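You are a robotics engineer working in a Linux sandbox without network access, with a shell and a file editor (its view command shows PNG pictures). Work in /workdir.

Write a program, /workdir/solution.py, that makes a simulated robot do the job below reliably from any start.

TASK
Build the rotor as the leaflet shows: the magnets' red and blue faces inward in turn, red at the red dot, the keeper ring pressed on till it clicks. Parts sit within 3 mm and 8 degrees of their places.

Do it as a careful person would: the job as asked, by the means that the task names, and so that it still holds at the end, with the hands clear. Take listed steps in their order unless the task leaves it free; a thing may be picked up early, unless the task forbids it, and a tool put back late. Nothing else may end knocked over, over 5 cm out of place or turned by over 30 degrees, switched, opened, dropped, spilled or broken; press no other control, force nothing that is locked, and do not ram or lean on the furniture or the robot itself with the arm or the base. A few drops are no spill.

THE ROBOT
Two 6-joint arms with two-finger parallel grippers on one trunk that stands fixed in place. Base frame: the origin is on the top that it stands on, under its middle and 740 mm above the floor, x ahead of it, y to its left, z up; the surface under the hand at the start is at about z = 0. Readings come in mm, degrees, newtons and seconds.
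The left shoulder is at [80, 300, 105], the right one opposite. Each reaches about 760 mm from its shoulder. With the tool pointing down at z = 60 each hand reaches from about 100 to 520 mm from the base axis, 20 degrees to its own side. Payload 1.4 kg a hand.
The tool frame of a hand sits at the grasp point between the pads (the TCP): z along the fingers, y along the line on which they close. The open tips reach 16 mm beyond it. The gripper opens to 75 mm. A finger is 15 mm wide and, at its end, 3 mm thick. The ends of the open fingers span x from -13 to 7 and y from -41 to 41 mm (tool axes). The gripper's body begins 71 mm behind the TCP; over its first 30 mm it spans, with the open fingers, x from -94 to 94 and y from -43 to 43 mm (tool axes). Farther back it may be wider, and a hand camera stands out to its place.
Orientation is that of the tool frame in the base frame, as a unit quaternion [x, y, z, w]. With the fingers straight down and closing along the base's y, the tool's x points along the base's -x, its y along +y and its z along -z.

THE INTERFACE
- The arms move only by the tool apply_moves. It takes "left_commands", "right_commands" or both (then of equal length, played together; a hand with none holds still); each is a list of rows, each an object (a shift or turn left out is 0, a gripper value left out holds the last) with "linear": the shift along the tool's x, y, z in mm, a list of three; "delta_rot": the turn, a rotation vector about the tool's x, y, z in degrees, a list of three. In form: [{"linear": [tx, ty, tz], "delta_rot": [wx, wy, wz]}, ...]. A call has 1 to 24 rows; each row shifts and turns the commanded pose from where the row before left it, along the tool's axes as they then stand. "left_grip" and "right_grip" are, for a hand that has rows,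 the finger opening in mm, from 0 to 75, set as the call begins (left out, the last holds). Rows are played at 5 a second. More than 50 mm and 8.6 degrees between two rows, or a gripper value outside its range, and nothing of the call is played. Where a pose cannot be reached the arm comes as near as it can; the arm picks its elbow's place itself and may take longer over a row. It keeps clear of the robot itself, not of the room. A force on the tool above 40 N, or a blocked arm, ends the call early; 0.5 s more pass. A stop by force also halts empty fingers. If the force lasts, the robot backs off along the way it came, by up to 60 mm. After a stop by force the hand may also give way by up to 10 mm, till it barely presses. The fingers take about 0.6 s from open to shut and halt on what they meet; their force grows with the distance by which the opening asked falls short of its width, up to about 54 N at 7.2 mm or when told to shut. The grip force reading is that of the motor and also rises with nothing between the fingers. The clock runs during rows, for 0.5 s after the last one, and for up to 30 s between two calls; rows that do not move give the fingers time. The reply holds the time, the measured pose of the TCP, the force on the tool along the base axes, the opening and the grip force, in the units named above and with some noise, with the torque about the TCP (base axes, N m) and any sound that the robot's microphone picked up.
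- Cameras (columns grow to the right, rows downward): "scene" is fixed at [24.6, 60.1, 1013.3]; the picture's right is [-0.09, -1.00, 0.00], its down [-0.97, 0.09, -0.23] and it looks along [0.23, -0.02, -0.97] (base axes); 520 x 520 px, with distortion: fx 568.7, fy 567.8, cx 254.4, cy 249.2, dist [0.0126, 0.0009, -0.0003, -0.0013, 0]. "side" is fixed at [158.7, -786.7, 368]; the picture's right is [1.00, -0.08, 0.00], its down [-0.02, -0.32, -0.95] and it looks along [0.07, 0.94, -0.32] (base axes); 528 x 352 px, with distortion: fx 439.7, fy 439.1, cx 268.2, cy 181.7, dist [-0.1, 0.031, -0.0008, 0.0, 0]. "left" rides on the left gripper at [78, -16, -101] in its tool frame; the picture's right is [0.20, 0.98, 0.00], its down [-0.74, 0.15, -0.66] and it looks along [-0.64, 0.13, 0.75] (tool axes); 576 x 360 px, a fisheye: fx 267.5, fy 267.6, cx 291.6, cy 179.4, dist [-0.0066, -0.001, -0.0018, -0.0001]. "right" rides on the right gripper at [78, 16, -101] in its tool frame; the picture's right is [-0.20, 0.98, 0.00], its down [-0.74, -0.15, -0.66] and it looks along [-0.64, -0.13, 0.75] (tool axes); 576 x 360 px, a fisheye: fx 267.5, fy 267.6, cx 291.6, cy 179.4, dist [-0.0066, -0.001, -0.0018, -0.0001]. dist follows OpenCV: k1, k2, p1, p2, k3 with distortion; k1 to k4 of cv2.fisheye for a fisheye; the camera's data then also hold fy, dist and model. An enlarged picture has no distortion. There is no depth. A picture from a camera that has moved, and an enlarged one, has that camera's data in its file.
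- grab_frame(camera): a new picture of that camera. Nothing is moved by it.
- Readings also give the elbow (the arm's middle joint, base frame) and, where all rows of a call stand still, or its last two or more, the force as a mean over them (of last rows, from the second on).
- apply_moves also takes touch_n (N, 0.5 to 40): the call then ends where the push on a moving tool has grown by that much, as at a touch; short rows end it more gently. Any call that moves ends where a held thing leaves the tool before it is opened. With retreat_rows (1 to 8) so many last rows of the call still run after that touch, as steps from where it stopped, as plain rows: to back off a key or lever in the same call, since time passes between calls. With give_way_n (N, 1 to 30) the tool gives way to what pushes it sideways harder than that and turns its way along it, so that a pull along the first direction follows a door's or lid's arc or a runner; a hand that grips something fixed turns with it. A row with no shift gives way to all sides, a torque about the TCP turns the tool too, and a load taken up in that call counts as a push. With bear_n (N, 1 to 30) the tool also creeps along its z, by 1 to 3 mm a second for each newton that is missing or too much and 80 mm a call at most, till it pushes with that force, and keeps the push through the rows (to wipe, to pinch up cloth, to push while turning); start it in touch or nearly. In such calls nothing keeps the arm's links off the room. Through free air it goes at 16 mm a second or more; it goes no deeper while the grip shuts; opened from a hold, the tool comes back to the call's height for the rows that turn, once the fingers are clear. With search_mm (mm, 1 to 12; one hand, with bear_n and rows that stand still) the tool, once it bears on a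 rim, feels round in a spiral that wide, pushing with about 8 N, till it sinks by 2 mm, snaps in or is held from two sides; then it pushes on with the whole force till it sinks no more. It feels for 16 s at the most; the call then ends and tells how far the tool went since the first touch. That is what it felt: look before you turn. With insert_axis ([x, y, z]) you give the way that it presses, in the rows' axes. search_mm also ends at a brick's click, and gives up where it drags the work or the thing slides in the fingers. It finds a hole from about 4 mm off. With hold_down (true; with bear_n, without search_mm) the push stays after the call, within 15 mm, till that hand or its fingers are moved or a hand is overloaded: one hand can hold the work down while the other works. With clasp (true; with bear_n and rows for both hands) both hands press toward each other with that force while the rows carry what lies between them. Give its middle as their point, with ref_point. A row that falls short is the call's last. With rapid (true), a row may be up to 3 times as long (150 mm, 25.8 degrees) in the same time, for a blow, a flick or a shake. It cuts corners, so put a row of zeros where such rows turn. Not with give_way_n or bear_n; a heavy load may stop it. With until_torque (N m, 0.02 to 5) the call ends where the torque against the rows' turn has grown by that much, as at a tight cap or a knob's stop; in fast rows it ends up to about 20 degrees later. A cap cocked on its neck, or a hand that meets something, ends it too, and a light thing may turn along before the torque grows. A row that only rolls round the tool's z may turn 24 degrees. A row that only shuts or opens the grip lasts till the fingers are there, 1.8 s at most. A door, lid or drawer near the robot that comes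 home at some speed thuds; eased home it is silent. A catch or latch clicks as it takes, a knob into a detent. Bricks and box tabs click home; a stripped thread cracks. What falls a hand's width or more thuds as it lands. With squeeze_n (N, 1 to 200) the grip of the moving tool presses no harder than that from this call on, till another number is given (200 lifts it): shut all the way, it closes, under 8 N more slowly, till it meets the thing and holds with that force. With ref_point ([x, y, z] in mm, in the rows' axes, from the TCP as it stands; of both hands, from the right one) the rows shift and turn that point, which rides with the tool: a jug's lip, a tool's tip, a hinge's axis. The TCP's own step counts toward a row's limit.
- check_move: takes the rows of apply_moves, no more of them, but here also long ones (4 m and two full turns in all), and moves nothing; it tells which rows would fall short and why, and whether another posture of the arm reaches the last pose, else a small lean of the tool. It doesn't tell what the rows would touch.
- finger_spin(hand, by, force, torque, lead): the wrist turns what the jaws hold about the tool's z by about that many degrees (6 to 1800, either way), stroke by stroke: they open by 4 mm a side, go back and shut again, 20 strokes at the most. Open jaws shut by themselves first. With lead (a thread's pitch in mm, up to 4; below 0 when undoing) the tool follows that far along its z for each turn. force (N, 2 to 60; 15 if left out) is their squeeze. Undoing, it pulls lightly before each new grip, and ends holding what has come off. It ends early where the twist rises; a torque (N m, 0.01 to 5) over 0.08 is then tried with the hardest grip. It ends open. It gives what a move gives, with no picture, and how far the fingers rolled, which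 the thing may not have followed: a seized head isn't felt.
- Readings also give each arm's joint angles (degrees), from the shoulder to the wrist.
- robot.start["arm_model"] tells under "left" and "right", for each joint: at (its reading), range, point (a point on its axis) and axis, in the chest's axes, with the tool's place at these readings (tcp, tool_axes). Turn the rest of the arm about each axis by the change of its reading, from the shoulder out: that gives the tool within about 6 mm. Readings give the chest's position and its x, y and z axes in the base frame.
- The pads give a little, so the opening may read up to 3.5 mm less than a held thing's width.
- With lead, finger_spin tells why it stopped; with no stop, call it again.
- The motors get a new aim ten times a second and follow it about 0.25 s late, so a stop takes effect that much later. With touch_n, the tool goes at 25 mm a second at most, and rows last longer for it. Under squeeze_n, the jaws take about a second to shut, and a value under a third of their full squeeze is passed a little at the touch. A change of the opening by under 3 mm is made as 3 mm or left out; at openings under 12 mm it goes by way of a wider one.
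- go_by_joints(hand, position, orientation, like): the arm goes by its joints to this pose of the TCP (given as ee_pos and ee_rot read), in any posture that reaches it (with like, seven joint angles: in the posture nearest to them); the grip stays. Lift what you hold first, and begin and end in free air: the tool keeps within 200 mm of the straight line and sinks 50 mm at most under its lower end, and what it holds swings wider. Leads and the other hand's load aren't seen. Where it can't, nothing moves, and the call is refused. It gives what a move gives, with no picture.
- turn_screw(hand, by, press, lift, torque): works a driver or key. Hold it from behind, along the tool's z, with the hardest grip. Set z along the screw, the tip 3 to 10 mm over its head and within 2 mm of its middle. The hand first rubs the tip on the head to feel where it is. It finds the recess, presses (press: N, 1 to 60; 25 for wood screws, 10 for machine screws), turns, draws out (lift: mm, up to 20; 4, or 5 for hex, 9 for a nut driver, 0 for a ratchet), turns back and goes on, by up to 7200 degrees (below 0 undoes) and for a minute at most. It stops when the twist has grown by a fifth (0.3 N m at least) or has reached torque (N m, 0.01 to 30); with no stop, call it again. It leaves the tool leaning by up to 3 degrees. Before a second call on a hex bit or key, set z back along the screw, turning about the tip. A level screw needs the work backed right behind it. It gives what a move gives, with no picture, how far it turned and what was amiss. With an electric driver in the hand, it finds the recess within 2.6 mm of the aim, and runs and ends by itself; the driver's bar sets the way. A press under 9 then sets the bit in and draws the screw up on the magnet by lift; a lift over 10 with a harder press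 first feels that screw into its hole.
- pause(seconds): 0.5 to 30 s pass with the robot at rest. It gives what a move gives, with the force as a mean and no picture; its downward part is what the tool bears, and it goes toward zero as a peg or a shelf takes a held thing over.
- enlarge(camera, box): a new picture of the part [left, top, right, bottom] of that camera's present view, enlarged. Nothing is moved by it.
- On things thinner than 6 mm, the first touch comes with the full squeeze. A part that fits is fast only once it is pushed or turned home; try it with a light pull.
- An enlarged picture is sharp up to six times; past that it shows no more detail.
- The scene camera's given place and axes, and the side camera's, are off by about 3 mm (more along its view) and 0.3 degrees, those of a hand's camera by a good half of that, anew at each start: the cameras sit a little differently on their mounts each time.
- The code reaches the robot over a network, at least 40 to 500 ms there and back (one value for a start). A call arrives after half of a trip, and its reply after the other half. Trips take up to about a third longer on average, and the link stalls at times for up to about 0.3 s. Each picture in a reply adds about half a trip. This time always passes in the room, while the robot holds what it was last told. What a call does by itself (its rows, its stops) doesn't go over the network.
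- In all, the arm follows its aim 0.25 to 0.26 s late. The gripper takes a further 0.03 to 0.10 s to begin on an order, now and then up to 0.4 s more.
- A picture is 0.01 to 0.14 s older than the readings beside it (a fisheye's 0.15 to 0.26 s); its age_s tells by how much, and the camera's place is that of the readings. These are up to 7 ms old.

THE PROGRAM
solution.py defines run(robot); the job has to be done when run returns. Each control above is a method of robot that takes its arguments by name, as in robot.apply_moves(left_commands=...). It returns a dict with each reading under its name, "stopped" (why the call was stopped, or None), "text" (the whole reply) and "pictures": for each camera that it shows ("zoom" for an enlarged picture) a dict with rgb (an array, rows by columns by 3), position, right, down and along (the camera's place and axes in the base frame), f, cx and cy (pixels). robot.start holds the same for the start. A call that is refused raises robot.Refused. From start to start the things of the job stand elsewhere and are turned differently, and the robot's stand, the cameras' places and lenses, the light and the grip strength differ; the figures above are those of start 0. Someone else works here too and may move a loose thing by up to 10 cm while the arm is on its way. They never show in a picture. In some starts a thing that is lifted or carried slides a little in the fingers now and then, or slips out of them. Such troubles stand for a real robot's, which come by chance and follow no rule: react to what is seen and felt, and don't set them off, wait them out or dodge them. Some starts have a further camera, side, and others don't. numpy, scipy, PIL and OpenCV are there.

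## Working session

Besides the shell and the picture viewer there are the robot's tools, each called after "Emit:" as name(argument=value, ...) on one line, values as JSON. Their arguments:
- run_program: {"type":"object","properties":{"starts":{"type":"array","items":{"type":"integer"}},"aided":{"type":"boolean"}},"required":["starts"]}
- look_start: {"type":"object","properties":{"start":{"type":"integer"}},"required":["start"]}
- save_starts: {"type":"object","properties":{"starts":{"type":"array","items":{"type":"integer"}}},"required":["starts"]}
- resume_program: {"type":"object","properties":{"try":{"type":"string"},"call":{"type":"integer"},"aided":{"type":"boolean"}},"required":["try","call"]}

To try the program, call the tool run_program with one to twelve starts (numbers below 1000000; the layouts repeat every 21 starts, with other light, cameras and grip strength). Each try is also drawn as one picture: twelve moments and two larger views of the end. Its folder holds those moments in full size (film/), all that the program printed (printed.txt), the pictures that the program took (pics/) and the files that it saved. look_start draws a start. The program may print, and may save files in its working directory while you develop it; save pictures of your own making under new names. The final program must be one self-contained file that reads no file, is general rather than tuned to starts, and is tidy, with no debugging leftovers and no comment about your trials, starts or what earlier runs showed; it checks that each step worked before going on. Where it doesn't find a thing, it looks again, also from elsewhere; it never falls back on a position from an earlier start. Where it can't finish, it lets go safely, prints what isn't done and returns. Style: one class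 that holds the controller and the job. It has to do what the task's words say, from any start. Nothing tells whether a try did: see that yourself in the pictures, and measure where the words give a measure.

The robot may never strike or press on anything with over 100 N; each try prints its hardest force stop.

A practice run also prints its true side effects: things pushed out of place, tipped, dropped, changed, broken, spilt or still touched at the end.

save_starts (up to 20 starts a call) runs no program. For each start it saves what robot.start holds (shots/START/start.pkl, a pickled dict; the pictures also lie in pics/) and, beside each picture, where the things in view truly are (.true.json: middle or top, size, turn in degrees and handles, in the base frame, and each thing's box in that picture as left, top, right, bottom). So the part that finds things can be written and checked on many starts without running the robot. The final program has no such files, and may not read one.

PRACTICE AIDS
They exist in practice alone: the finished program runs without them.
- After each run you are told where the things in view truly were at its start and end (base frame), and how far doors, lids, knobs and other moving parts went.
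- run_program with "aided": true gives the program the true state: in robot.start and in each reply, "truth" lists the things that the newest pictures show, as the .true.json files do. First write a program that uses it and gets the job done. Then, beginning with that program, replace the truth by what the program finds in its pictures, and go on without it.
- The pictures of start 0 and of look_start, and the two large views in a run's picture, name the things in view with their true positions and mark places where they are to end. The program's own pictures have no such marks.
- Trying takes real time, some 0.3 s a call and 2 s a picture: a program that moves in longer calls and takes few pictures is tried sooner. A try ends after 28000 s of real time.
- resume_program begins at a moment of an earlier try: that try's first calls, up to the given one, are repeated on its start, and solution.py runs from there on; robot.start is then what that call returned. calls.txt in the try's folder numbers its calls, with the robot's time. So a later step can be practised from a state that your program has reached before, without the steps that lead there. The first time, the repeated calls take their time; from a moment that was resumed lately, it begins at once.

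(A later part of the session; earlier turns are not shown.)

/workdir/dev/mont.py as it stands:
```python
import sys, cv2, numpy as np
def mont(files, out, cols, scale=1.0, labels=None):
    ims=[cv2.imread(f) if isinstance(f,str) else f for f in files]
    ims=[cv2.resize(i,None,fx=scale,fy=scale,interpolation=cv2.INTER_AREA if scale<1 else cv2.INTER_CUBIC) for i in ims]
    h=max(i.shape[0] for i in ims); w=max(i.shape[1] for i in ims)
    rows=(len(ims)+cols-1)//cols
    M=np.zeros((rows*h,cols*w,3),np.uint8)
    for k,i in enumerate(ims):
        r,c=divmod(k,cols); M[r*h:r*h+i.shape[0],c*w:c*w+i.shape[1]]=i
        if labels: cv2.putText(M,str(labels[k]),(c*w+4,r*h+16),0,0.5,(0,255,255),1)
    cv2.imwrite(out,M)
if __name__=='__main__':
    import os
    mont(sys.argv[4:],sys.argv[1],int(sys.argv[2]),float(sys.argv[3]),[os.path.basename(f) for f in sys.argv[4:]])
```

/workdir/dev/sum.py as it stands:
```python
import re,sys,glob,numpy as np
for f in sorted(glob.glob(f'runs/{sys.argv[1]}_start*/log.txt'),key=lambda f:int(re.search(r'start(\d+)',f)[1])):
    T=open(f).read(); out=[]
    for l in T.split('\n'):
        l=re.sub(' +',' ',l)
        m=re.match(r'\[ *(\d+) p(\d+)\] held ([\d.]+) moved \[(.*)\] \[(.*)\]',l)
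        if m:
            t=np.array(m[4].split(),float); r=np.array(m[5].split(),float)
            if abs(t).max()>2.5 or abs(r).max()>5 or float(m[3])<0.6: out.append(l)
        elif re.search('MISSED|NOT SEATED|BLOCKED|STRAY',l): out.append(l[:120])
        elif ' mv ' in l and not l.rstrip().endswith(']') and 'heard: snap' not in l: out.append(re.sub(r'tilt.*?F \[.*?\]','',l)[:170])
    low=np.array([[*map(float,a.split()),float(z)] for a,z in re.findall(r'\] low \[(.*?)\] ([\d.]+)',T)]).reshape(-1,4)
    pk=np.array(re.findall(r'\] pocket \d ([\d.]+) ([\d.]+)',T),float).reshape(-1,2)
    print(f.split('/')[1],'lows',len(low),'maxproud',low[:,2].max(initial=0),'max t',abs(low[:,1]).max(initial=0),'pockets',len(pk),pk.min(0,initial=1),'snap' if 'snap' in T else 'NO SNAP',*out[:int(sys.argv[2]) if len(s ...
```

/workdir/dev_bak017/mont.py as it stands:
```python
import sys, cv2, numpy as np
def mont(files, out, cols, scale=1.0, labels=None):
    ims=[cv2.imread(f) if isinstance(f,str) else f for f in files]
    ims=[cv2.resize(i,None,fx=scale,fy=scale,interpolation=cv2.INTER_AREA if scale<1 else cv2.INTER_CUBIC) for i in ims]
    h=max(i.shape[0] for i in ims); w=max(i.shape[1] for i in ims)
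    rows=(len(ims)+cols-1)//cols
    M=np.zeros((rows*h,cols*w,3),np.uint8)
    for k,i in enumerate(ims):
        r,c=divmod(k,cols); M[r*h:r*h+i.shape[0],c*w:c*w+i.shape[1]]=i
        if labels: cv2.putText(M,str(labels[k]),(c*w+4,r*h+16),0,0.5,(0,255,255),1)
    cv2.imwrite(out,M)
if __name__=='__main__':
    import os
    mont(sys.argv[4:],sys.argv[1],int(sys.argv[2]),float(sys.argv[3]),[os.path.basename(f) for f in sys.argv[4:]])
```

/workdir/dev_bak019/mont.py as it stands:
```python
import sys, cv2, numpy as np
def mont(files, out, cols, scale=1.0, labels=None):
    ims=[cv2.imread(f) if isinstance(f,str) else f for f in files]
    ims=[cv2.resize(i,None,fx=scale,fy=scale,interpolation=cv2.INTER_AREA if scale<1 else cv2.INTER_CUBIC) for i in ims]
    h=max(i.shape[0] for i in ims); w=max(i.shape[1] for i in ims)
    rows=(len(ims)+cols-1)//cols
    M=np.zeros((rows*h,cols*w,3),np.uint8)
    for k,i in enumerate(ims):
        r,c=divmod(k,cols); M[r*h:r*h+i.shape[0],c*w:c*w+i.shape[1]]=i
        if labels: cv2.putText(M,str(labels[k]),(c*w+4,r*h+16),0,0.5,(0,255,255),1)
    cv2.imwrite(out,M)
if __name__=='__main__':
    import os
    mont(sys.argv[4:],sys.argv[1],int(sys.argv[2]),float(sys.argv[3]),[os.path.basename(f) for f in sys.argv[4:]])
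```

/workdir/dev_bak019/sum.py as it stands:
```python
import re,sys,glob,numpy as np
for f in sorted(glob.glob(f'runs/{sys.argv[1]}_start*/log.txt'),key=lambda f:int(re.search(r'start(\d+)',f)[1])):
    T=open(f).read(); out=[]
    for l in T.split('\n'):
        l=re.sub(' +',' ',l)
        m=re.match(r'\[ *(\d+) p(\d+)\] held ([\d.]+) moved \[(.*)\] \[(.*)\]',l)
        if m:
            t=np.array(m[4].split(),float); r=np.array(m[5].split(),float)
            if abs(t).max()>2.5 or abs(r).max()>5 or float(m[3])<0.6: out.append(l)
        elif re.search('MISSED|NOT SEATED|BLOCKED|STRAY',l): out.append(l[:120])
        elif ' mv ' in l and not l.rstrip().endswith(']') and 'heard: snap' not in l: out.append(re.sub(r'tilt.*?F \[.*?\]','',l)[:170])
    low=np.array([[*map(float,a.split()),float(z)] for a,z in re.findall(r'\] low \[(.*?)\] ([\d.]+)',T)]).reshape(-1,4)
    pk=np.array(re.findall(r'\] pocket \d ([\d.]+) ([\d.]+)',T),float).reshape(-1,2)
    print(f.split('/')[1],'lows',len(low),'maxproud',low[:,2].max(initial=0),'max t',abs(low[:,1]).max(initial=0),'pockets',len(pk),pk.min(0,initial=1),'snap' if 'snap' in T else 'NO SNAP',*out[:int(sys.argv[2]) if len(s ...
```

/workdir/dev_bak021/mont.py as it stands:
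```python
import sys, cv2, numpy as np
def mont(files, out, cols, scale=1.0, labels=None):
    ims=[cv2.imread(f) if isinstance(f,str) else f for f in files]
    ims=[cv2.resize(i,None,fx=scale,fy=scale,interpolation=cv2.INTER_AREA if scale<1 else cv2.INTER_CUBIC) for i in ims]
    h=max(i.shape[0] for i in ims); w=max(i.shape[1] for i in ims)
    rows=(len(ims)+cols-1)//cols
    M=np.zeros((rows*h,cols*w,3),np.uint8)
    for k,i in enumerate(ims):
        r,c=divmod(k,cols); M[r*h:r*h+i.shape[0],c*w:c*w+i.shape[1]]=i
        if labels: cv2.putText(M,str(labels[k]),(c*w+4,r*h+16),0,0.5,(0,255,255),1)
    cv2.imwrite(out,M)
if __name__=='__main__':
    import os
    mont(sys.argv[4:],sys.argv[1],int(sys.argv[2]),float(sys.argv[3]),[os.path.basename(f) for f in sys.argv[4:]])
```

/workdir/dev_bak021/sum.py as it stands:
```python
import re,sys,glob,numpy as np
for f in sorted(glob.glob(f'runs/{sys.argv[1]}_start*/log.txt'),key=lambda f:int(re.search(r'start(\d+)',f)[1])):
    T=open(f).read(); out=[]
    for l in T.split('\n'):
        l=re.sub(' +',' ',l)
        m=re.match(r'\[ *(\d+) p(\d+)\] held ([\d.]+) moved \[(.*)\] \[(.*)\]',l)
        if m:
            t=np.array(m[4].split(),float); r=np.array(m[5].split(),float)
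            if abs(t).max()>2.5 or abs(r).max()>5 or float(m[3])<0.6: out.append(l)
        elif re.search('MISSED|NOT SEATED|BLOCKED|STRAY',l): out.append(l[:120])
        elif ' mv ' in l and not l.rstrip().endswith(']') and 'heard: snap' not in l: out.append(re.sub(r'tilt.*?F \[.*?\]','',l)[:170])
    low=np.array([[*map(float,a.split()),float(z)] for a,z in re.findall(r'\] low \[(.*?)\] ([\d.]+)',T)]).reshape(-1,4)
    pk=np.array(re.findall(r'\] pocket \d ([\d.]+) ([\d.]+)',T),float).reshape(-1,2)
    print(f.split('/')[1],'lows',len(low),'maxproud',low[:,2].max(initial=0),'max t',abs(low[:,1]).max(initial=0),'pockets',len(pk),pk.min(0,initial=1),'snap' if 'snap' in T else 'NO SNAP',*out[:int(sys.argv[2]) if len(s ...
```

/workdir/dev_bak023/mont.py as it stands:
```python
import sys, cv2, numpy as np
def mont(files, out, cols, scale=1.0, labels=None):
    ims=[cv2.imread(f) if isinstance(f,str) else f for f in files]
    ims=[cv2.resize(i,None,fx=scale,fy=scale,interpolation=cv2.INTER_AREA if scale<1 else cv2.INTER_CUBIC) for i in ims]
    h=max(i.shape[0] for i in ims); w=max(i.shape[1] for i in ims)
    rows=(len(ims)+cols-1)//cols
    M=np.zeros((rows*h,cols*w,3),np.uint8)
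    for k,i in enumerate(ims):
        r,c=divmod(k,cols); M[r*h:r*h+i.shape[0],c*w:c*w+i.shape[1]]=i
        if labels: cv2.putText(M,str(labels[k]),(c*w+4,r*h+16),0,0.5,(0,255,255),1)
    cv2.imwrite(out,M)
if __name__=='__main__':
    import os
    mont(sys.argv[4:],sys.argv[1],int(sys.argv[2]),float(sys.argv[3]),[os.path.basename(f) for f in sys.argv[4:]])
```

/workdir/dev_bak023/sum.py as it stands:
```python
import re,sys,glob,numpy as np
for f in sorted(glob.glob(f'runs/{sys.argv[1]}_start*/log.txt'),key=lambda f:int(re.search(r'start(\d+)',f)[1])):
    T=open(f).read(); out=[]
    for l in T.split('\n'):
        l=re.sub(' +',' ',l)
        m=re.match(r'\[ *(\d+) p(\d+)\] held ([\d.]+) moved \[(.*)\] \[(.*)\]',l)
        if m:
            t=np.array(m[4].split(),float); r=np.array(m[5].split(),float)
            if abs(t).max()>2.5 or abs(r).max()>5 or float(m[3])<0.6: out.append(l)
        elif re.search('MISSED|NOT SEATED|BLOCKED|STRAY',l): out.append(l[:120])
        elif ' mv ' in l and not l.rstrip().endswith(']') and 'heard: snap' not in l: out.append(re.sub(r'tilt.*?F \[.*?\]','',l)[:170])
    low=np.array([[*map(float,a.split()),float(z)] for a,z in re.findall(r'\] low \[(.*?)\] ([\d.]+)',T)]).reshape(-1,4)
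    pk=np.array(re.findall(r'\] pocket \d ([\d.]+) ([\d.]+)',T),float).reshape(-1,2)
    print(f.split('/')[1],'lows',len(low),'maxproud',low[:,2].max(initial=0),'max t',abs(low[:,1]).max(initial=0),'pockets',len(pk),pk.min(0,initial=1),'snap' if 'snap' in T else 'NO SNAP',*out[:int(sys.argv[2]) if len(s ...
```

Emit:
run_program(starts=[40,42,43,44,45,46,47,48,54,75])

```text
start 40: the program ran to its end; ended at 620 s after 414 calls; force stops 0; side effects: none; picture: runs/024_start40/film.png
truly, at the start (base frame, mm): steel rotor ring middle [387.0, 201.0, 15.0], turned 70.0 degrees; rotor magnet middle [235.0, 335.0, 20.0], turned -90.0 degrees; rotor magnet middle [235.0, 295.0, 20.0], turned -90.0 degrees; rotor magnet middle [235.0, 255.0, 20.0], turned 90.0 degrees; rotor magnet middle [235.0, 215.0, 20.0], turned -90.0 degrees; rotor magnet middle [235.0, 175.0, 20.0], turned 90.0 degrees; rotor magnet middle [235.0, -115.0, 20.0], turned 90.0 degrees; rotor magnet middle [235.0, -155.0, 20.0], turned 90.0 degrees; rotor magnet middle [235.0, -195.0, 20.0], turned -90.0 degrees; rotor magnet middle [235.0, -235.0, 20.0], turned 90.0 degrees; rotor magnet middle [235.0, -275.0, 20.0], turned -90.0 degrees; keeper ring middle [373.0, -232.0, 6.0], turned 15.0 degrees; leaflet middle [641.0, 165.0, 133.0], turned -92.0 degrees
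truly, at the end (base frame, mm): steel rotor ring middle [320.0, 30.0, 25.0], turned 41.0 degrees; rotor magnet middle [358.0, 57.0, 25.0], turned 127.0 degrees; rotor magnet middle [305.0, 75.0, 25.0], turned -162.0 degrees; rotor magnet middle [334.0, 75.0, 25.0], turned -18.0 degrees; rotor magnet middle [367.0, 30.0, 25.0], turned -90.0 degrees; rotor magnet middle [282.0, 58.0, 25.0], turned 54.0 degrees; rotor magnet middle [358.0, 2.0, 25.0], turned 54.0 degrees; rotor magnet middle [305.0, -15.0, 25.0], turned -18.0 degrees; rotor magnet middle [273.0, 30.0, 25.0], turned -90.0 degrees; rotor magnet middle [282.0, 3.0, 25.0], turned 126.0 degrees; rotor magnet middle [334.0, -15.0, 25.0], turned -162.0 degrees; keeper ring middle [320.0, 30.0, 40.0], turned 37.0 degrees; long axle middle [235.0, -965.0, 101.0], turned -90.0 degrees
The rotor is built.

start 42: the program ran to its end; ended at 659 s after 389 calls; force stops 0; side effects: none; picture: runs/024_start42/film.png
truly, at the start (base frame, mm): steel rotor ring middle [379.0, 299.0, 15.0], turned 144.0 degrees; rotor magnet middle [235.0, 335.0, 20.0], turned -90.0 degrees; rotor magnet middle [235.0, 295.0, 20.0], turned -90.0 degrees; rotor magnet middle [235.0, 255.0, 20.0], turned 90.0 degrees; rotor magnet middle [235.0, 215.0, 20.0], turned -90.0 degrees; rotor magnet middle [235.0, 175.0, 20.0], turned 90.0 degrees; rotor magnet middle [235.0, -115.0, 20.0], turned 90.0 degrees; rotor magnet middle [235.0, -155.0, 20.0], turned 90.0 degrees; rotor magnet middle [235.0, -195.0, 20.0], turned -90.0 degrees; rotor magnet middle [235.0, -235.0, 20.0], turned 90.0 degrees; rotor magnet middle [235.0, -275.0, 20.0], turned -90.0 degrees; keeper ring middle [363.0, -204.0, 6.0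], turned 174.0 degrees; leaflet middle [576.0, -59.0, 133.0], turned -98.0 degrees
truly, at the end (base frame, mm): steel rotor ring middle [320.0, 30.0, 25.0], turned 98.0 degrees; rotor magnet middle [305.0, 75.0, 25.0], turned -162.0 degrees; rotor magnet middle [358.0, 58.0, 25.0], turned 126.0 degrees; rotor magnet middle [282.0, 58.0, 25.0], turned 54.0 degrees; rotor magnet middle [334.0, 75.0, 25.0], turned -18.0 degrees; rotor magnet middle [368.0, 30.0, 25.0], turned -91.0 degrees; rotor magnet middle [359.0, 2.0, 25.0], turned 54.0 degrees; rotor magnet middle [306.0, -15.0, 25.0], turned -18.0 degrees; rotor magnet middle [273.0, 30.0, 25.0], turned -90.0 degrees; rotor magnet middle [335.0, -15.0, 25.0], turned -162.0 degrees; rotor magnet middle [282.0, 2.0, 25.0], turned 125.0 degrees; keeper ring middle [320.0, 30.0, 40.0], turned -170.0 degrees; long axle middle [235.0, -965.0, 101.0], turned -90.0 degrees
The rotor is built.

start 43: the program ran to its end; ended at 562 s after 392 calls; force stops 0; side effects: none; picture: runs/024_start43/film.png
truly, at the start (base frame, mm): steel rotor ring middle [383.0, 314.0, 15.0], turned -47.0 degrees; rotor magnet middle [235.0, 385.0, 20.0], turned -90.0 degrees; rotor magnet middle [235.0, 345.0, 20.0], turned -90.0 degrees; rotor magnet middle [235.0, 305.0, 20.0], turned 90.0 degrees; rotor magnet middle [235.0, 265.0, 20.0], turned -90.0 degrees; rotor magnet middle [235.0, 225.0, 20.0], turned 90.0 degrees; rotor magnet middle [235.0, -65.0, 20.0], turned 90.0 degrees; rotor magnet middle [235.0, -105.0, 20.0], turned 90.0 degrees; rotor magnet middle [235.0, -145.0, 20.0], turned -90.0 degrees; rotor magnet middle [235.0, -185.0, 20.0], turned 90.0 degrees; rotor magnet middle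 [235.0, -225.0, 20.0], turned -90.0 degrees; keeper ring middle [368.0, -128.0, 6.0], turned 34.0 degrees; leaflet middle [586.0, -23.0, 133.0], turned -84.0 degrees
truly, at the end (base frame, mm): steel rotor ring middle [320.0, 80.0, 25.0], turned -92.0 degrees; rotor magnet middle [335.0, 35.0, 25.0], turned -163.0 degrees; rotor magnet middle [335.0, 125.0, 25.0], turned -18.0 degrees; rotor magnet middle [367.0, 80.0, 25.0], turned -91.0 degrees; rotor magnet middle [359.0, 108.0, 25.0], turned 126.0 degrees; rotor magnet middle [358.0, 52.0, 25.0], turned 53.0 degrees; rotor magnet middle [273.0, 80.0, 25.0], turned -90.0 degrees; rotor magnet middle [306.0, 35.0, 25.0], turned -18.0 degrees; rotor magnet middle [282.0, 52.0, 25.0], turned 126.0 degrees; keeper ring middle [320.0, 80.0, 40.0], turned 75.0 degrees; long axle middle [235.0, -915.0, 101.0], turned -90.0 degrees; planet carrier middle [-5.0, -880.0, 19.0], turned -90.0 degrees
The rotor is built.

start 44: the program ran to its end; ended at 556 s after 389 calls; force stops 0; side effects: none; picture: runs/024_start44/film.png
truly, at the start (base frame, mm): steel rotor ring middle [396.0, 283.0, 15.0], turned 35.0 degrees; rotor magnet middle [235.0, 335.0, 20.0], turned -90.0 degrees; rotor magnet middle [235.0, 295.0, 20.0], turned -90.0 degrees; rotor magnet middle [235.0, 255.0, 20.0], turned 90.0 degrees; rotor magnet middle [235.0, 215.0, 20.0], turned -90.0 degrees; rotor magnet middle [235.0, 175.0, 20.0], turned 90.0 degrees; rotor magnet middle [235.0, -115.0, 20.0], turned 90.0 degrees; rotor magnet middle [235.0, -155.0, 20.0], turned 90.0 degrees; rotor magnet middle [235.0, -195.0, 20.0], turned -90.0 degrees; rotor magnet middle [235.0, -235.0, 20.0], turned 90.0 degrees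; rotor magnet middle [235.0, -275.0, 20.0], turned -90.0 degrees; keeper ring middle [381.0, -209.0, 6.0], turned -125.0 degrees; leaflet middle [611.0, 14.0, 133.0], turned -92.0 degrees
truly, at the end (base frame, mm): steel rotor ring middle [320.0, 30.0, 25.0], turned -6.0 degrees; rotor magnet middle [358.0, 58.0, 25.0], turned 126.0 degrees; rotor magnet middle [358.0, 2.0, 25.0], turned 54.0 degrees; rotor magnet middle [335.0, 75.0, 25.0], turned -18.0 degrees; rotor magnet middle [306.0, 75.0, 25.0], turned -162.0 degrees; rotor magnet middle [282.0, 58.0, 25.0], turned 54.0 degrees; rotor magnet middle [282.0, 2.0, 25.0], turned 126.0 degrees; rotor magnet middle [305.0, -15.0, 25.0], turned -18.0 degrees; rotor magnet middle [367.0, 30.0, 25.0], turned -91.0 degrees; rotor magnet middle [335.0, -15.0, 25.0], turned -162.0 degrees; keeper ring middle [320.0, 30.0, 40.0], turned -105.0 degrees
The rotor is built.

start 45: the program ran to its end; ended at 609 s after 393 calls; force stops 0; side effects: none; picture: runs/024_start45/film.png
truly, at the start (base frame, mm): steel rotor ring middle [393.0, 279.0, 15.0], turned 171.0 degrees; rotor magnet middle [235.0, 385.0, 20.0], turned -90.0 degrees; rotor magnet middle [235.0, 345.0, 20.0], turned -90.0 degrees; rotor magnet middle [235.0, 305.0, 20.0], turned 90.0 degrees; rotor magnet middle [235.0, 265.0, 20.0], turned -90.0 degrees; rotor magnet middle [235.0, 225.0, 20.0], turned 90.0 degrees; rotor magnet middle [235.0, -65.0, 20.0], turned 90.0 degrees; rotor magnet middle [235.0, -105.0, 20.0], turned 90.0 degrees; rotor magnet middle [235.0, -145.0, 20.0], turned -90.0 degrees; rotor magnet middle [235.0, -185.0, 20.0], turned 90.0 degrees; rotor magnet middle [235.0, -225.0, 20.0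], turned -90.0 degrees; keeper ring middle [384.0, -113.0, 6.0], turned 59.0 degrees; leaflet middle [641.0, -6.0, 133.0], turned -81.0 degrees
truly, at the end (base frame, mm): steel rotor ring middle [320.0, 80.0, 25.0], turned 132.0 degrees; rotor magnet middle [335.0, 35.0, 25.0], turned -163.0 degrees; rotor magnet middle [305.0, 125.0, 25.0], turned -162.0 degrees; rotor magnet middle [282.0, 108.0, 25.0], turned 54.0 degrees; rotor magnet middle [335.0, 125.0, 25.0], turned -18.0 degrees; rotor magnet middle [368.0, 80.0, 25.0], turned -90.0 degrees; rotor magnet middle [359.0, 108.0, 25.0], turned 125.0 degrees; rotor magnet middle [358.0, 52.0, 25.0], turned 54.0 degrees; rotor magnet middle [273.0, 80.0, 25.0], turned -90.0 degrees; rotor magnet middle [305.0, 35.0, 25.0], turned -18.0 degrees; rotor magnet middle [282.0, 52.0, 25.0], turned 126.0 degrees; keeper ring middle [320.0, 80.0, 40.0], turned 99.0 degrees; long axle middle [235.0, -915.0, 101.0], turned -90.0 degrees
The rotor is built.

start 46: the program ran to its end; ended at 606 s after 403 calls; force stops 0; side effects: none; picture: runs/024_start46/film.png
truly, at the start (base frame, mm): steel rotor ring middle [405.0, 173.0, 15.0], turned 76.0 degrees; rotor magnet middle [235.0, 285.0, 20.0], turned -90.0 degrees; rotor magnet middle [235.0, 245.0, 20.0], turned -90.0 degrees; rotor magnet middle [235.0, 205.0, 20.0], turned 90.0 degrees; rotor magnet middle [235.0, 165.0, 20.0], turned -90.0 degrees; rotor magnet middle [235.0, 125.0, 20.0], turned 90.0 degrees; rotor magnet middle [235.0, -165.0, 20.0], turned 90.0 degrees; rotor magnet middle [235.0, -205.0, 20.0], turned 90.0 degrees; rotor magnet middle [235.0, -245.0, 20.0], turned -90.0 degrees; rotor magnet middle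 [235.0, -285.0, 20.0], turned 90.0 degrees; rotor magnet middle [235.0, -325.0, 20.0], turned -90.0 degrees; keeper ring middle [383.0, -213.0, 6.0], turned 154.0 degrees; leaflet middle [627.0, -52.0, 133.0], turned -82.0 degrees
truly, at the end (base frame, mm): steel rotor ring middle [320.0, -20.0, 25.0], turned 54.0 degrees; rotor magnet middle [273.0, -20.0, 25.0], turned -90.0 degrees; rotor magnet middle [305.0, 24.0, 25.0], turned -162.0 degrees; rotor magnet middle [334.0, -65.0, 25.0], turned -162.0 degrees; rotor magnet middle [334.0, 25.0, 25.0], turned -18.0 degrees; rotor magnet middle [358.0, -48.0, 25.0], turned 55.0 degrees; rotor magnet middle [306.0, -65.0, 25.0], turned -18.0 degrees; rotor magnet middle [358.0, 8.0, 25.0], turned 126.0 degrees; rotor magnet middle [282.0, -48.0, 25.0], turned 126.0 degrees; rotor magnet middle [367.0, -20.0, 25.0], turned -90.0 degrees; keeper ring middle [320.0, -20.0, 40.0], turned 175.0 degrees
The rotor is built.

start 47: the program ran to its end; ended at 600 s after 434 calls; force stops 0; side effects: none; picture: runs/024_start47/film.png
truly, at the start (base frame, mm): steel rotor ring middle [391.0, 259.0, 15.0], turned -54.0 degrees; rotor magnet middle [235.0, 335.0, 20.0], turned -90.0 degrees; rotor magnet middle [235.0, 295.0, 20.0], turned -90.0 degrees; rotor magnet middle [235.0, 255.0, 20.0], turned 90.0 degrees; rotor magnet middle [235.0, 215.0, 20.0], turned -90.0 degrees; rotor magnet middle [235.0, 175.0, 20.0], turned 90.0 degrees; rotor magnet middle [235.0, -115.0, 20.0], turned 90.0 degrees; rotor magnet middle [235.0, -155.0, 20.0], turned 90.0 degrees; rotor magnet middle [235.0, -195.0, 20.0], turned -90.0 degrees; rotor magnet middle [235.0, -235.0, 20.0], turned 90.0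 degrees; rotor magnet middle [235.0, -275.0, 20.0], turned -90.0 degrees; keeper ring middle [345.0, -175.0, 6.0], turned -110.0 degrees; leaflet middle [617.0, -69.0, 133.0], turned -94.0 degrees
truly, at the end (base frame, mm): steel rotor ring middle [320.0, 30.0, 25.0], turned -104.0 degrees; rotor magnet middle [358.0, 58.0, 25.0], turned 126.0 degrees; rotor magnet middle [358.0, 2.0, 25.0], turned 54.0 degrees; rotor magnet middle [334.0, 75.0, 25.0], turned -18.0 degrees; rotor magnet middle [282.0, 58.0, 25.0], turned 53.0 degrees; rotor magnet middle [282.0, 2.0, 25.0], turned 126.0 degrees; rotor magnet middle [305.0, -15.0, 25.0], turned -18.0 degrees; rotor magnet middle [273.0, 30.0, 25.0], turned -90.0 degrees; rotor magnet middle [367.0, 30.0, 25.0], turned -90.0 degrees; rotor magnet middle [334.0, -15.0, 25.0], turned -162.0 degrees; keeper ring middle [320.0, 30.0, 40.0], turned -128.0 degrees; long axle middle [235.0, -965.0, 101.0], turned -90.0 degrees
The rotor is built.

start 48: the program ran to its end; ended at 516 s after 406 calls; force stops 0; side effects: none; picture: runs/024_start48/film.png
truly, at the start (base frame, mm): steel rotor ring middle [414.0, 278.0, 15.0], turned -96.0 degrees; rotor magnet middle [235.0, 385.0, 20.0], turned -90.0 degrees; rotor magnet middle [235.0, 345.0, 20.0], turned -90.0 degrees; rotor magnet middle [235.0, 305.0, 20.0], turned 90.0 degrees; rotor magnet middle [235.0, 265.0, 20.0], turned -90.0 degrees; rotor magnet middle [235.0, 225.0, 20.0], turned 90.0 degrees; rotor magnet middle [235.0, -65.0, 20.0], turned 90.0 degrees; rotor magnet middle [235.0, -105.0, 20.0], turned 90.0 degrees; rotor magnet middle [235.0, -145.0, 20.0], turned -90.0 degrees; rotor magnet middle [235.0, -185.0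, 20.0], turned 90.0 degrees; rotor magnet middle [235.0, -225.0, 20.0], turned -90.0 degrees; keeper ring middle [459.0, -154.0, 6.0], turned -60.0 degrees; leaflet middle [644.0, 189.0, 133.0], turned -89.0 degrees
truly, at the end (base frame, mm): steel rotor ring middle [320.0, 80.0, 25.0], turned -133.0 degrees; rotor magnet middle [334.0, 35.0, 25.0], turned -162.0 degrees; rotor magnet middle [358.0, 107.0, 25.0], turned 126.0 degrees; rotor magnet middle [305.0, 125.0, 25.0], turned -162.0 degrees; rotor magnet middle [335.0, 125.0, 25.0], turned -18.0 degrees; rotor magnet middle [367.0, 80.0, 25.0], turned -89.0 degrees; rotor magnet middle [358.0, 52.0, 25.0], turned 54.0 degrees; rotor magnet middle [305.0, 35.0, 25.0], turned -17.0 degrees; rotor magnet middle [272.0, 80.0, 25.0], turned -90.0 degrees; rotor magnet middle [282.0, 108.0, 25.0], turned 55.0 degrees; rotor magnet middle [282.0, 52.0, 25.0], turned 126.0 degrees; keeper ring middle [320.0, 80.0, 40.0], turned -8.0 degrees; long axle middle [235.0, -915.0, 101.0], turned -90.0 degrees
The rotor is built.

start 54: the program ran to its end; ended at 553 s after 406 calls; force stops 0; side effects: none; picture: runs/024_start54/film.png
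truly, at the start (base frame, mm): steel rotor ring middle [357.0, 422.0, 15.0], turned 172.0 degrees; rotor magnet middle [235.0, 435.0, 20.0], turned -90.0 degrees; rotor magnet middle [235.0, 395.0, 20.0], turned -90.0 degrees; rotor magnet middle [235.0, 355.0, 20.0], turned 90.0 degrees; rotor magnet middle [235.0, 315.0, 20.0], turned -90.0 degrees; rotor magnet middle [235.0, 275.0, 20.0], turned 90.0 degrees; rotor magnet middle [235.0, -15.0, 20.0], turned 90.0 degrees; rotor magnet middle [235.0, -55.0, 20.0], turned 90.0 degrees; rotor magnet middle [235.0, -95.0, 20.0], turned -90.0 degrees; rotor magnet middle [235.0, -135.0, 20.0], turned 90.0 degrees; rotor magnet middle [235.0, -175.0, 20.0], turned -90.0 degrees; keeper ring middle [356.0, -85.0, 6.0], turned -46.0 degrees; leaflet middle [618.0, 14.0, 133.0], turned -90.0 degrees
truly, at the end (base frame, mm): steel rotor ring middle [320.0, 130.0, 25.0], turned 123.0 degrees; rotor magnet middle [335.0, 85.0, 25.0], turned -162.0 degrees; rotor magnet middle [273.0, 130.0, 25.0], turned -90.0 degrees; rotor magnet middle [282.0, 158.0, 25.0], turned 54.0 degrees; rotor magnet middle [334.0, 175.0, 25.0], turned -18.0 degrees; rotor magnet middle [367.0, 130.0, 25.0], turned -90.0 degrees; rotor magnet middle [306.0, 175.0, 25.0], turned -162.0 degrees; rotor magnet middle [358.0, 158.0, 25.0], turned 126.0 degrees; rotor magnet middle [305.0, 85.0, 25.0], turned -18.0 degrees; rotor magnet middle [358.0, 102.0, 25.0], turned 54.0 degrees; rotor magnet middle [282.0, 102.0, 25.0], turned 126.0 degrees; keeper ring middle [320.0, 130.0, 40.0], turned -10.0 degrees; long axle middle [235.0, -865.0, 101.0], turned -90.0 degrees; planet carrier middle [-5.0, -830.0, 19.0], turned -90.0 degrees; rotor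 bell middle [235.0, -950.0, 34.0], turned -90.0 degrees
The rotor is built.

start 75: the program ran to its end; ended at 554 s after 371 calls; force stops 0; side effects: none; picture: runs/024_start75/film.png
truly, at the start (base frame, mm): steel rotor ring middle [357.0, 422.0, 15.0], turned 172.0 degrees; rotor magnet middle [235.0, 435.0, 20.0], turned -90.0 degrees; rotor magnet middle [235.0, 395.0, 20.0], turned -90.0 degrees; rotor magnet middle [235.0, 355.0, 20.0], turned 90.0 degrees; rotor magnet middle [235.0, 315.0, 20.0], turned -90.0 degrees; rotor magnet middle [235.0, 275.0, 20.0], turned 90.0 degrees; rotor magnet middle [235.0, -15.0, 20.0], turned 90.0 degrees; rotor magnet middle [235.0, -55.0, 20.0], turned 90.0 degrees; rotor magnet middle [235.0, -95.0, 20.0], turned -90.0 degrees; rotor magnet middle [235.0, -135.0, 20.0], turned 90.0 degrees; rotor magnet middle [235.0, -175.0, 20.0], turned -90.0 degrees; keeper ring middle [356.0, -85.0, 6.0], turned -46.0 degrees; leaflet middle [618.0, 14.0, 133.0], turned -90.0 degrees
truly, at the end (base frame, mm): steel rotor ring middle [320.0, 130.0, 25.0], turned 121.0 degrees; rotor magnet middle [335.0, 86.0, 25.0], turned -162.0 degrees; rotor magnet middle [272.0, 130.0, 25.0], turned -90.0 degrees; rotor magnet middle [282.0, 158.0, 25.0], turned 54.0 degrees; rotor magnet middle [334.0, 175.0, 25.0], turned -18.0 degrees; rotor magnet middle [367.0, 130.0, 25.0], turned -90.0 degrees; rotor magnet middle [305.0, 175.0, 25.0], turned -163.0 degrees; rotor magnet middle [358.0, 158.0, 25.0], turned 126.0 degrees; rotor magnet middle [305.0, 84.0, 25.0], turned -18.0 degrees; rotor magnet middle [358.0, 102.0, 25.0], turned 54.0 degrees; rotor magnet middle [282.0, 102.0, 25.0],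 turned 126.0 degrees; keeper ring middle [320.0, 130.0, 40.0], turned -11.0 degrees; long axle middle [235.0, -865.0, 101.0], turned -90.0 degrees; planet carrier middle [-5.0, -830.0, 19.0], turned -90.0 degrees; rotor bell middle [235.0, -950.0, 34.0], turned -90.0 degrees
The rotor is built.
```

```bash
cd /workdir; python3 dev/sum.py 024 6 | sed 's/ | / /g; s/024_//' | cut -c1-520; for r in runs/024_*; do grep -A4 "plan press" $r/log.txt >/dev/null; echo -n "$(awk '/plan press/{f=1} f&&/ mv l 15 /{n++} END{print n}' $r/log.txt) "; done; grep -h "plan press" runs/024_*/log.txt | awk '{print $(NF-1),$NF}' | sort | uniq -c
```

```text
start40 lows 13 maxproud 17.2 max t 2.8 pockets 10 [0.94 0.88] snap [ 51 p12] held 0.66 moved [-0. 3.1 -3.2] [ 0.9 -0. -0. ] [ 281 p69] BLOCKED [ 335 p83] BLOCKED
start42 lows 10 maxproud 10.3 max t 1.1 pockets 10 [0.94 0.91] snap [ 489 p105] held 0.95 moved [-0.6 2.6 0.4] [0.3 1.2 0. ]
start43 lows 10 maxproud 10.2 max t 0.8 pockets 10 [0.94 0.88] snap
start44 lows 12 maxproud 11.9 max t 0.9 pockets 10 [0.92 0.91] snap
start45 lows 13 maxproud 11.6 max t 0.7 pockets 10 [0.95 0.91] snap
start46 lows 11 maxproud 10.1 max t 1.3 pockets 10 [0.96 0.91] snap
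start47 lows 13 maxproud 12.5 max t 1.6 pockets 10 [0.93 0.91] snap [ 32 p10] MISSED the ring is no longer where it was [ 79 p18] held 0.58 moved [-0.1 -0.4 -0. ] [-0.1 0.2 0. ] [ 165 p37] mv l 8 tip [239.4 253.5 54.6]  stopped in row 5 (left hand): the held thing left the tool; the commanded pose is now the measured one [ 165 p37] MISSED a part slipped out of the fingers
start48 lows 10 maxproud 10.3 max t 1.3 pockets 10 [0.94 0.91] snap
start54 lows 10 maxproud 11.4 max t 1.2 pockets 10 [0.95 0.91] snap
start75 lows 11 maxproud 10.7 max t 1.9 pockets 10 [0.94 0.88] snap [ 50 p12] held 0.58 moved [ 0.7 -0.1 -0.6] [-1.2 -0.7 -0. ]
2 2 2 2 2 2 2 2 2 2      10 24.00 90
```

```bash
cd /workdir/runs/024_start47; grep -B6 -A22 "MISSED a part" log.txt | grep -vE "try |fit " | sed 's/  */ /g' | cut -c1-140; python3 ../../dev/mont.py ../../dev/m.png 2 0.6 fit_037_0.jpg $(ls pics/*zoom.png | awk -F'[/_]' '$2>100' | head -3); ls pics/*.png | sed -n 40,44p
```

```text
[ 160 p37] register [ 0.1 0.5 -0.3] [ 0.1 -0.2 0. ]
[ 162 p37] mv l 5 tip [233.5 253.4 26.8] tilt [0. 0.7] yaw 89.9 w 24.00 F [-0.2, 0.4, 1.1] 
[ 164 p37] mv l 6 tip [237.4 252.9 26.7] tilt [ 0. -0.1] yaw 90.2 w 4.00 F [1.1, 0.0, 0.8] 
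[ 165 p37] mv l 8 tip [239.4 253.5 54.6] tilt [-0. -0.8] yaw 90.2 w 0.00 F [0.7, 0.0, -0.4] stopped in row 5 (left hand): the held thing lef
[ 165 p37] MISSED a part slipped out of the fingers
[ 165 p37] STATE missed 103
[ 167 p37] mv l 4 tip [239.4 253.3 54.6] tilt [-0. -0.8] yaw 90.2 w 12.10 F [0.4, 0.4, 1.0] 
[ 168 p37] mv l 3 tip [240.8 253.3 74.3] tilt [ 0.1 -1.7] yaw 90.2 w 12.10 F [-0.1, -1.4, -1.3] 
[ 175 p37] mv l 24 tip [251.1 520.7 134.1] tilt [ 0.1 -0.2] yaw 45.3 w 12.10 F [-2.1, -2.6, -2.1] 
[ 175 p38] red_side 2.58 3.66 1.47 -2.25
[ 175 p38] red_side 5.81 2.41 -3.39 1.26
[ 175 p38] red_side 2.61 3.73 1.67 -2.05
[ 175 p38] red_side 5.53 2.36 -3.28 1.22
[ 175 p38] red_side 5.30 2.36 -3.22 1.19
[ 175 p39] red_side 5.84 2.29 -3.43 1.25
[ 175 p39] red_side 0.14 0.00 -3.11 0.00
[ 175 p39] red_side 5.81 2.24 -3.44 1.26
[ 175 p39] red_side 2.45 4.33 1.51 -2.54
[ 175 p39] red_side 2.46 4.52 1.50 -2.64
[ 175 p39] plan 2:l0(0) 4:l0(0) 6:r0(0) 8:r0(0) 1:l0(0) 3:l0(0) 5:r0(0) 7:r0(0) 9:l0(0)
[ 183 p39] mv l 22 tip [236.1 212.9 70.6] tilt [0.2 0.4] yaw -89.6 w 24.00 F [0.7, 0.1, 0.4] 
[ 183 p40] register [-1.4 -3.4 -1.4] [-0. 0.3 0.2]
[ 184 p40] mv l 4 tip [235.1 214.2 44.3] tilt [0.3 0.5] yaw -89.8 w 24.00 F [-0.9, -0.9, 1.7] 
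[ 184 p41] register [-0.4 -0.4 -0.3] [-0.1 0. -0.3]
pics/115_left.png
pics/120_left.png
pics/129_zoom.png
pics/130_zoom.png
pics/133_left.png
```

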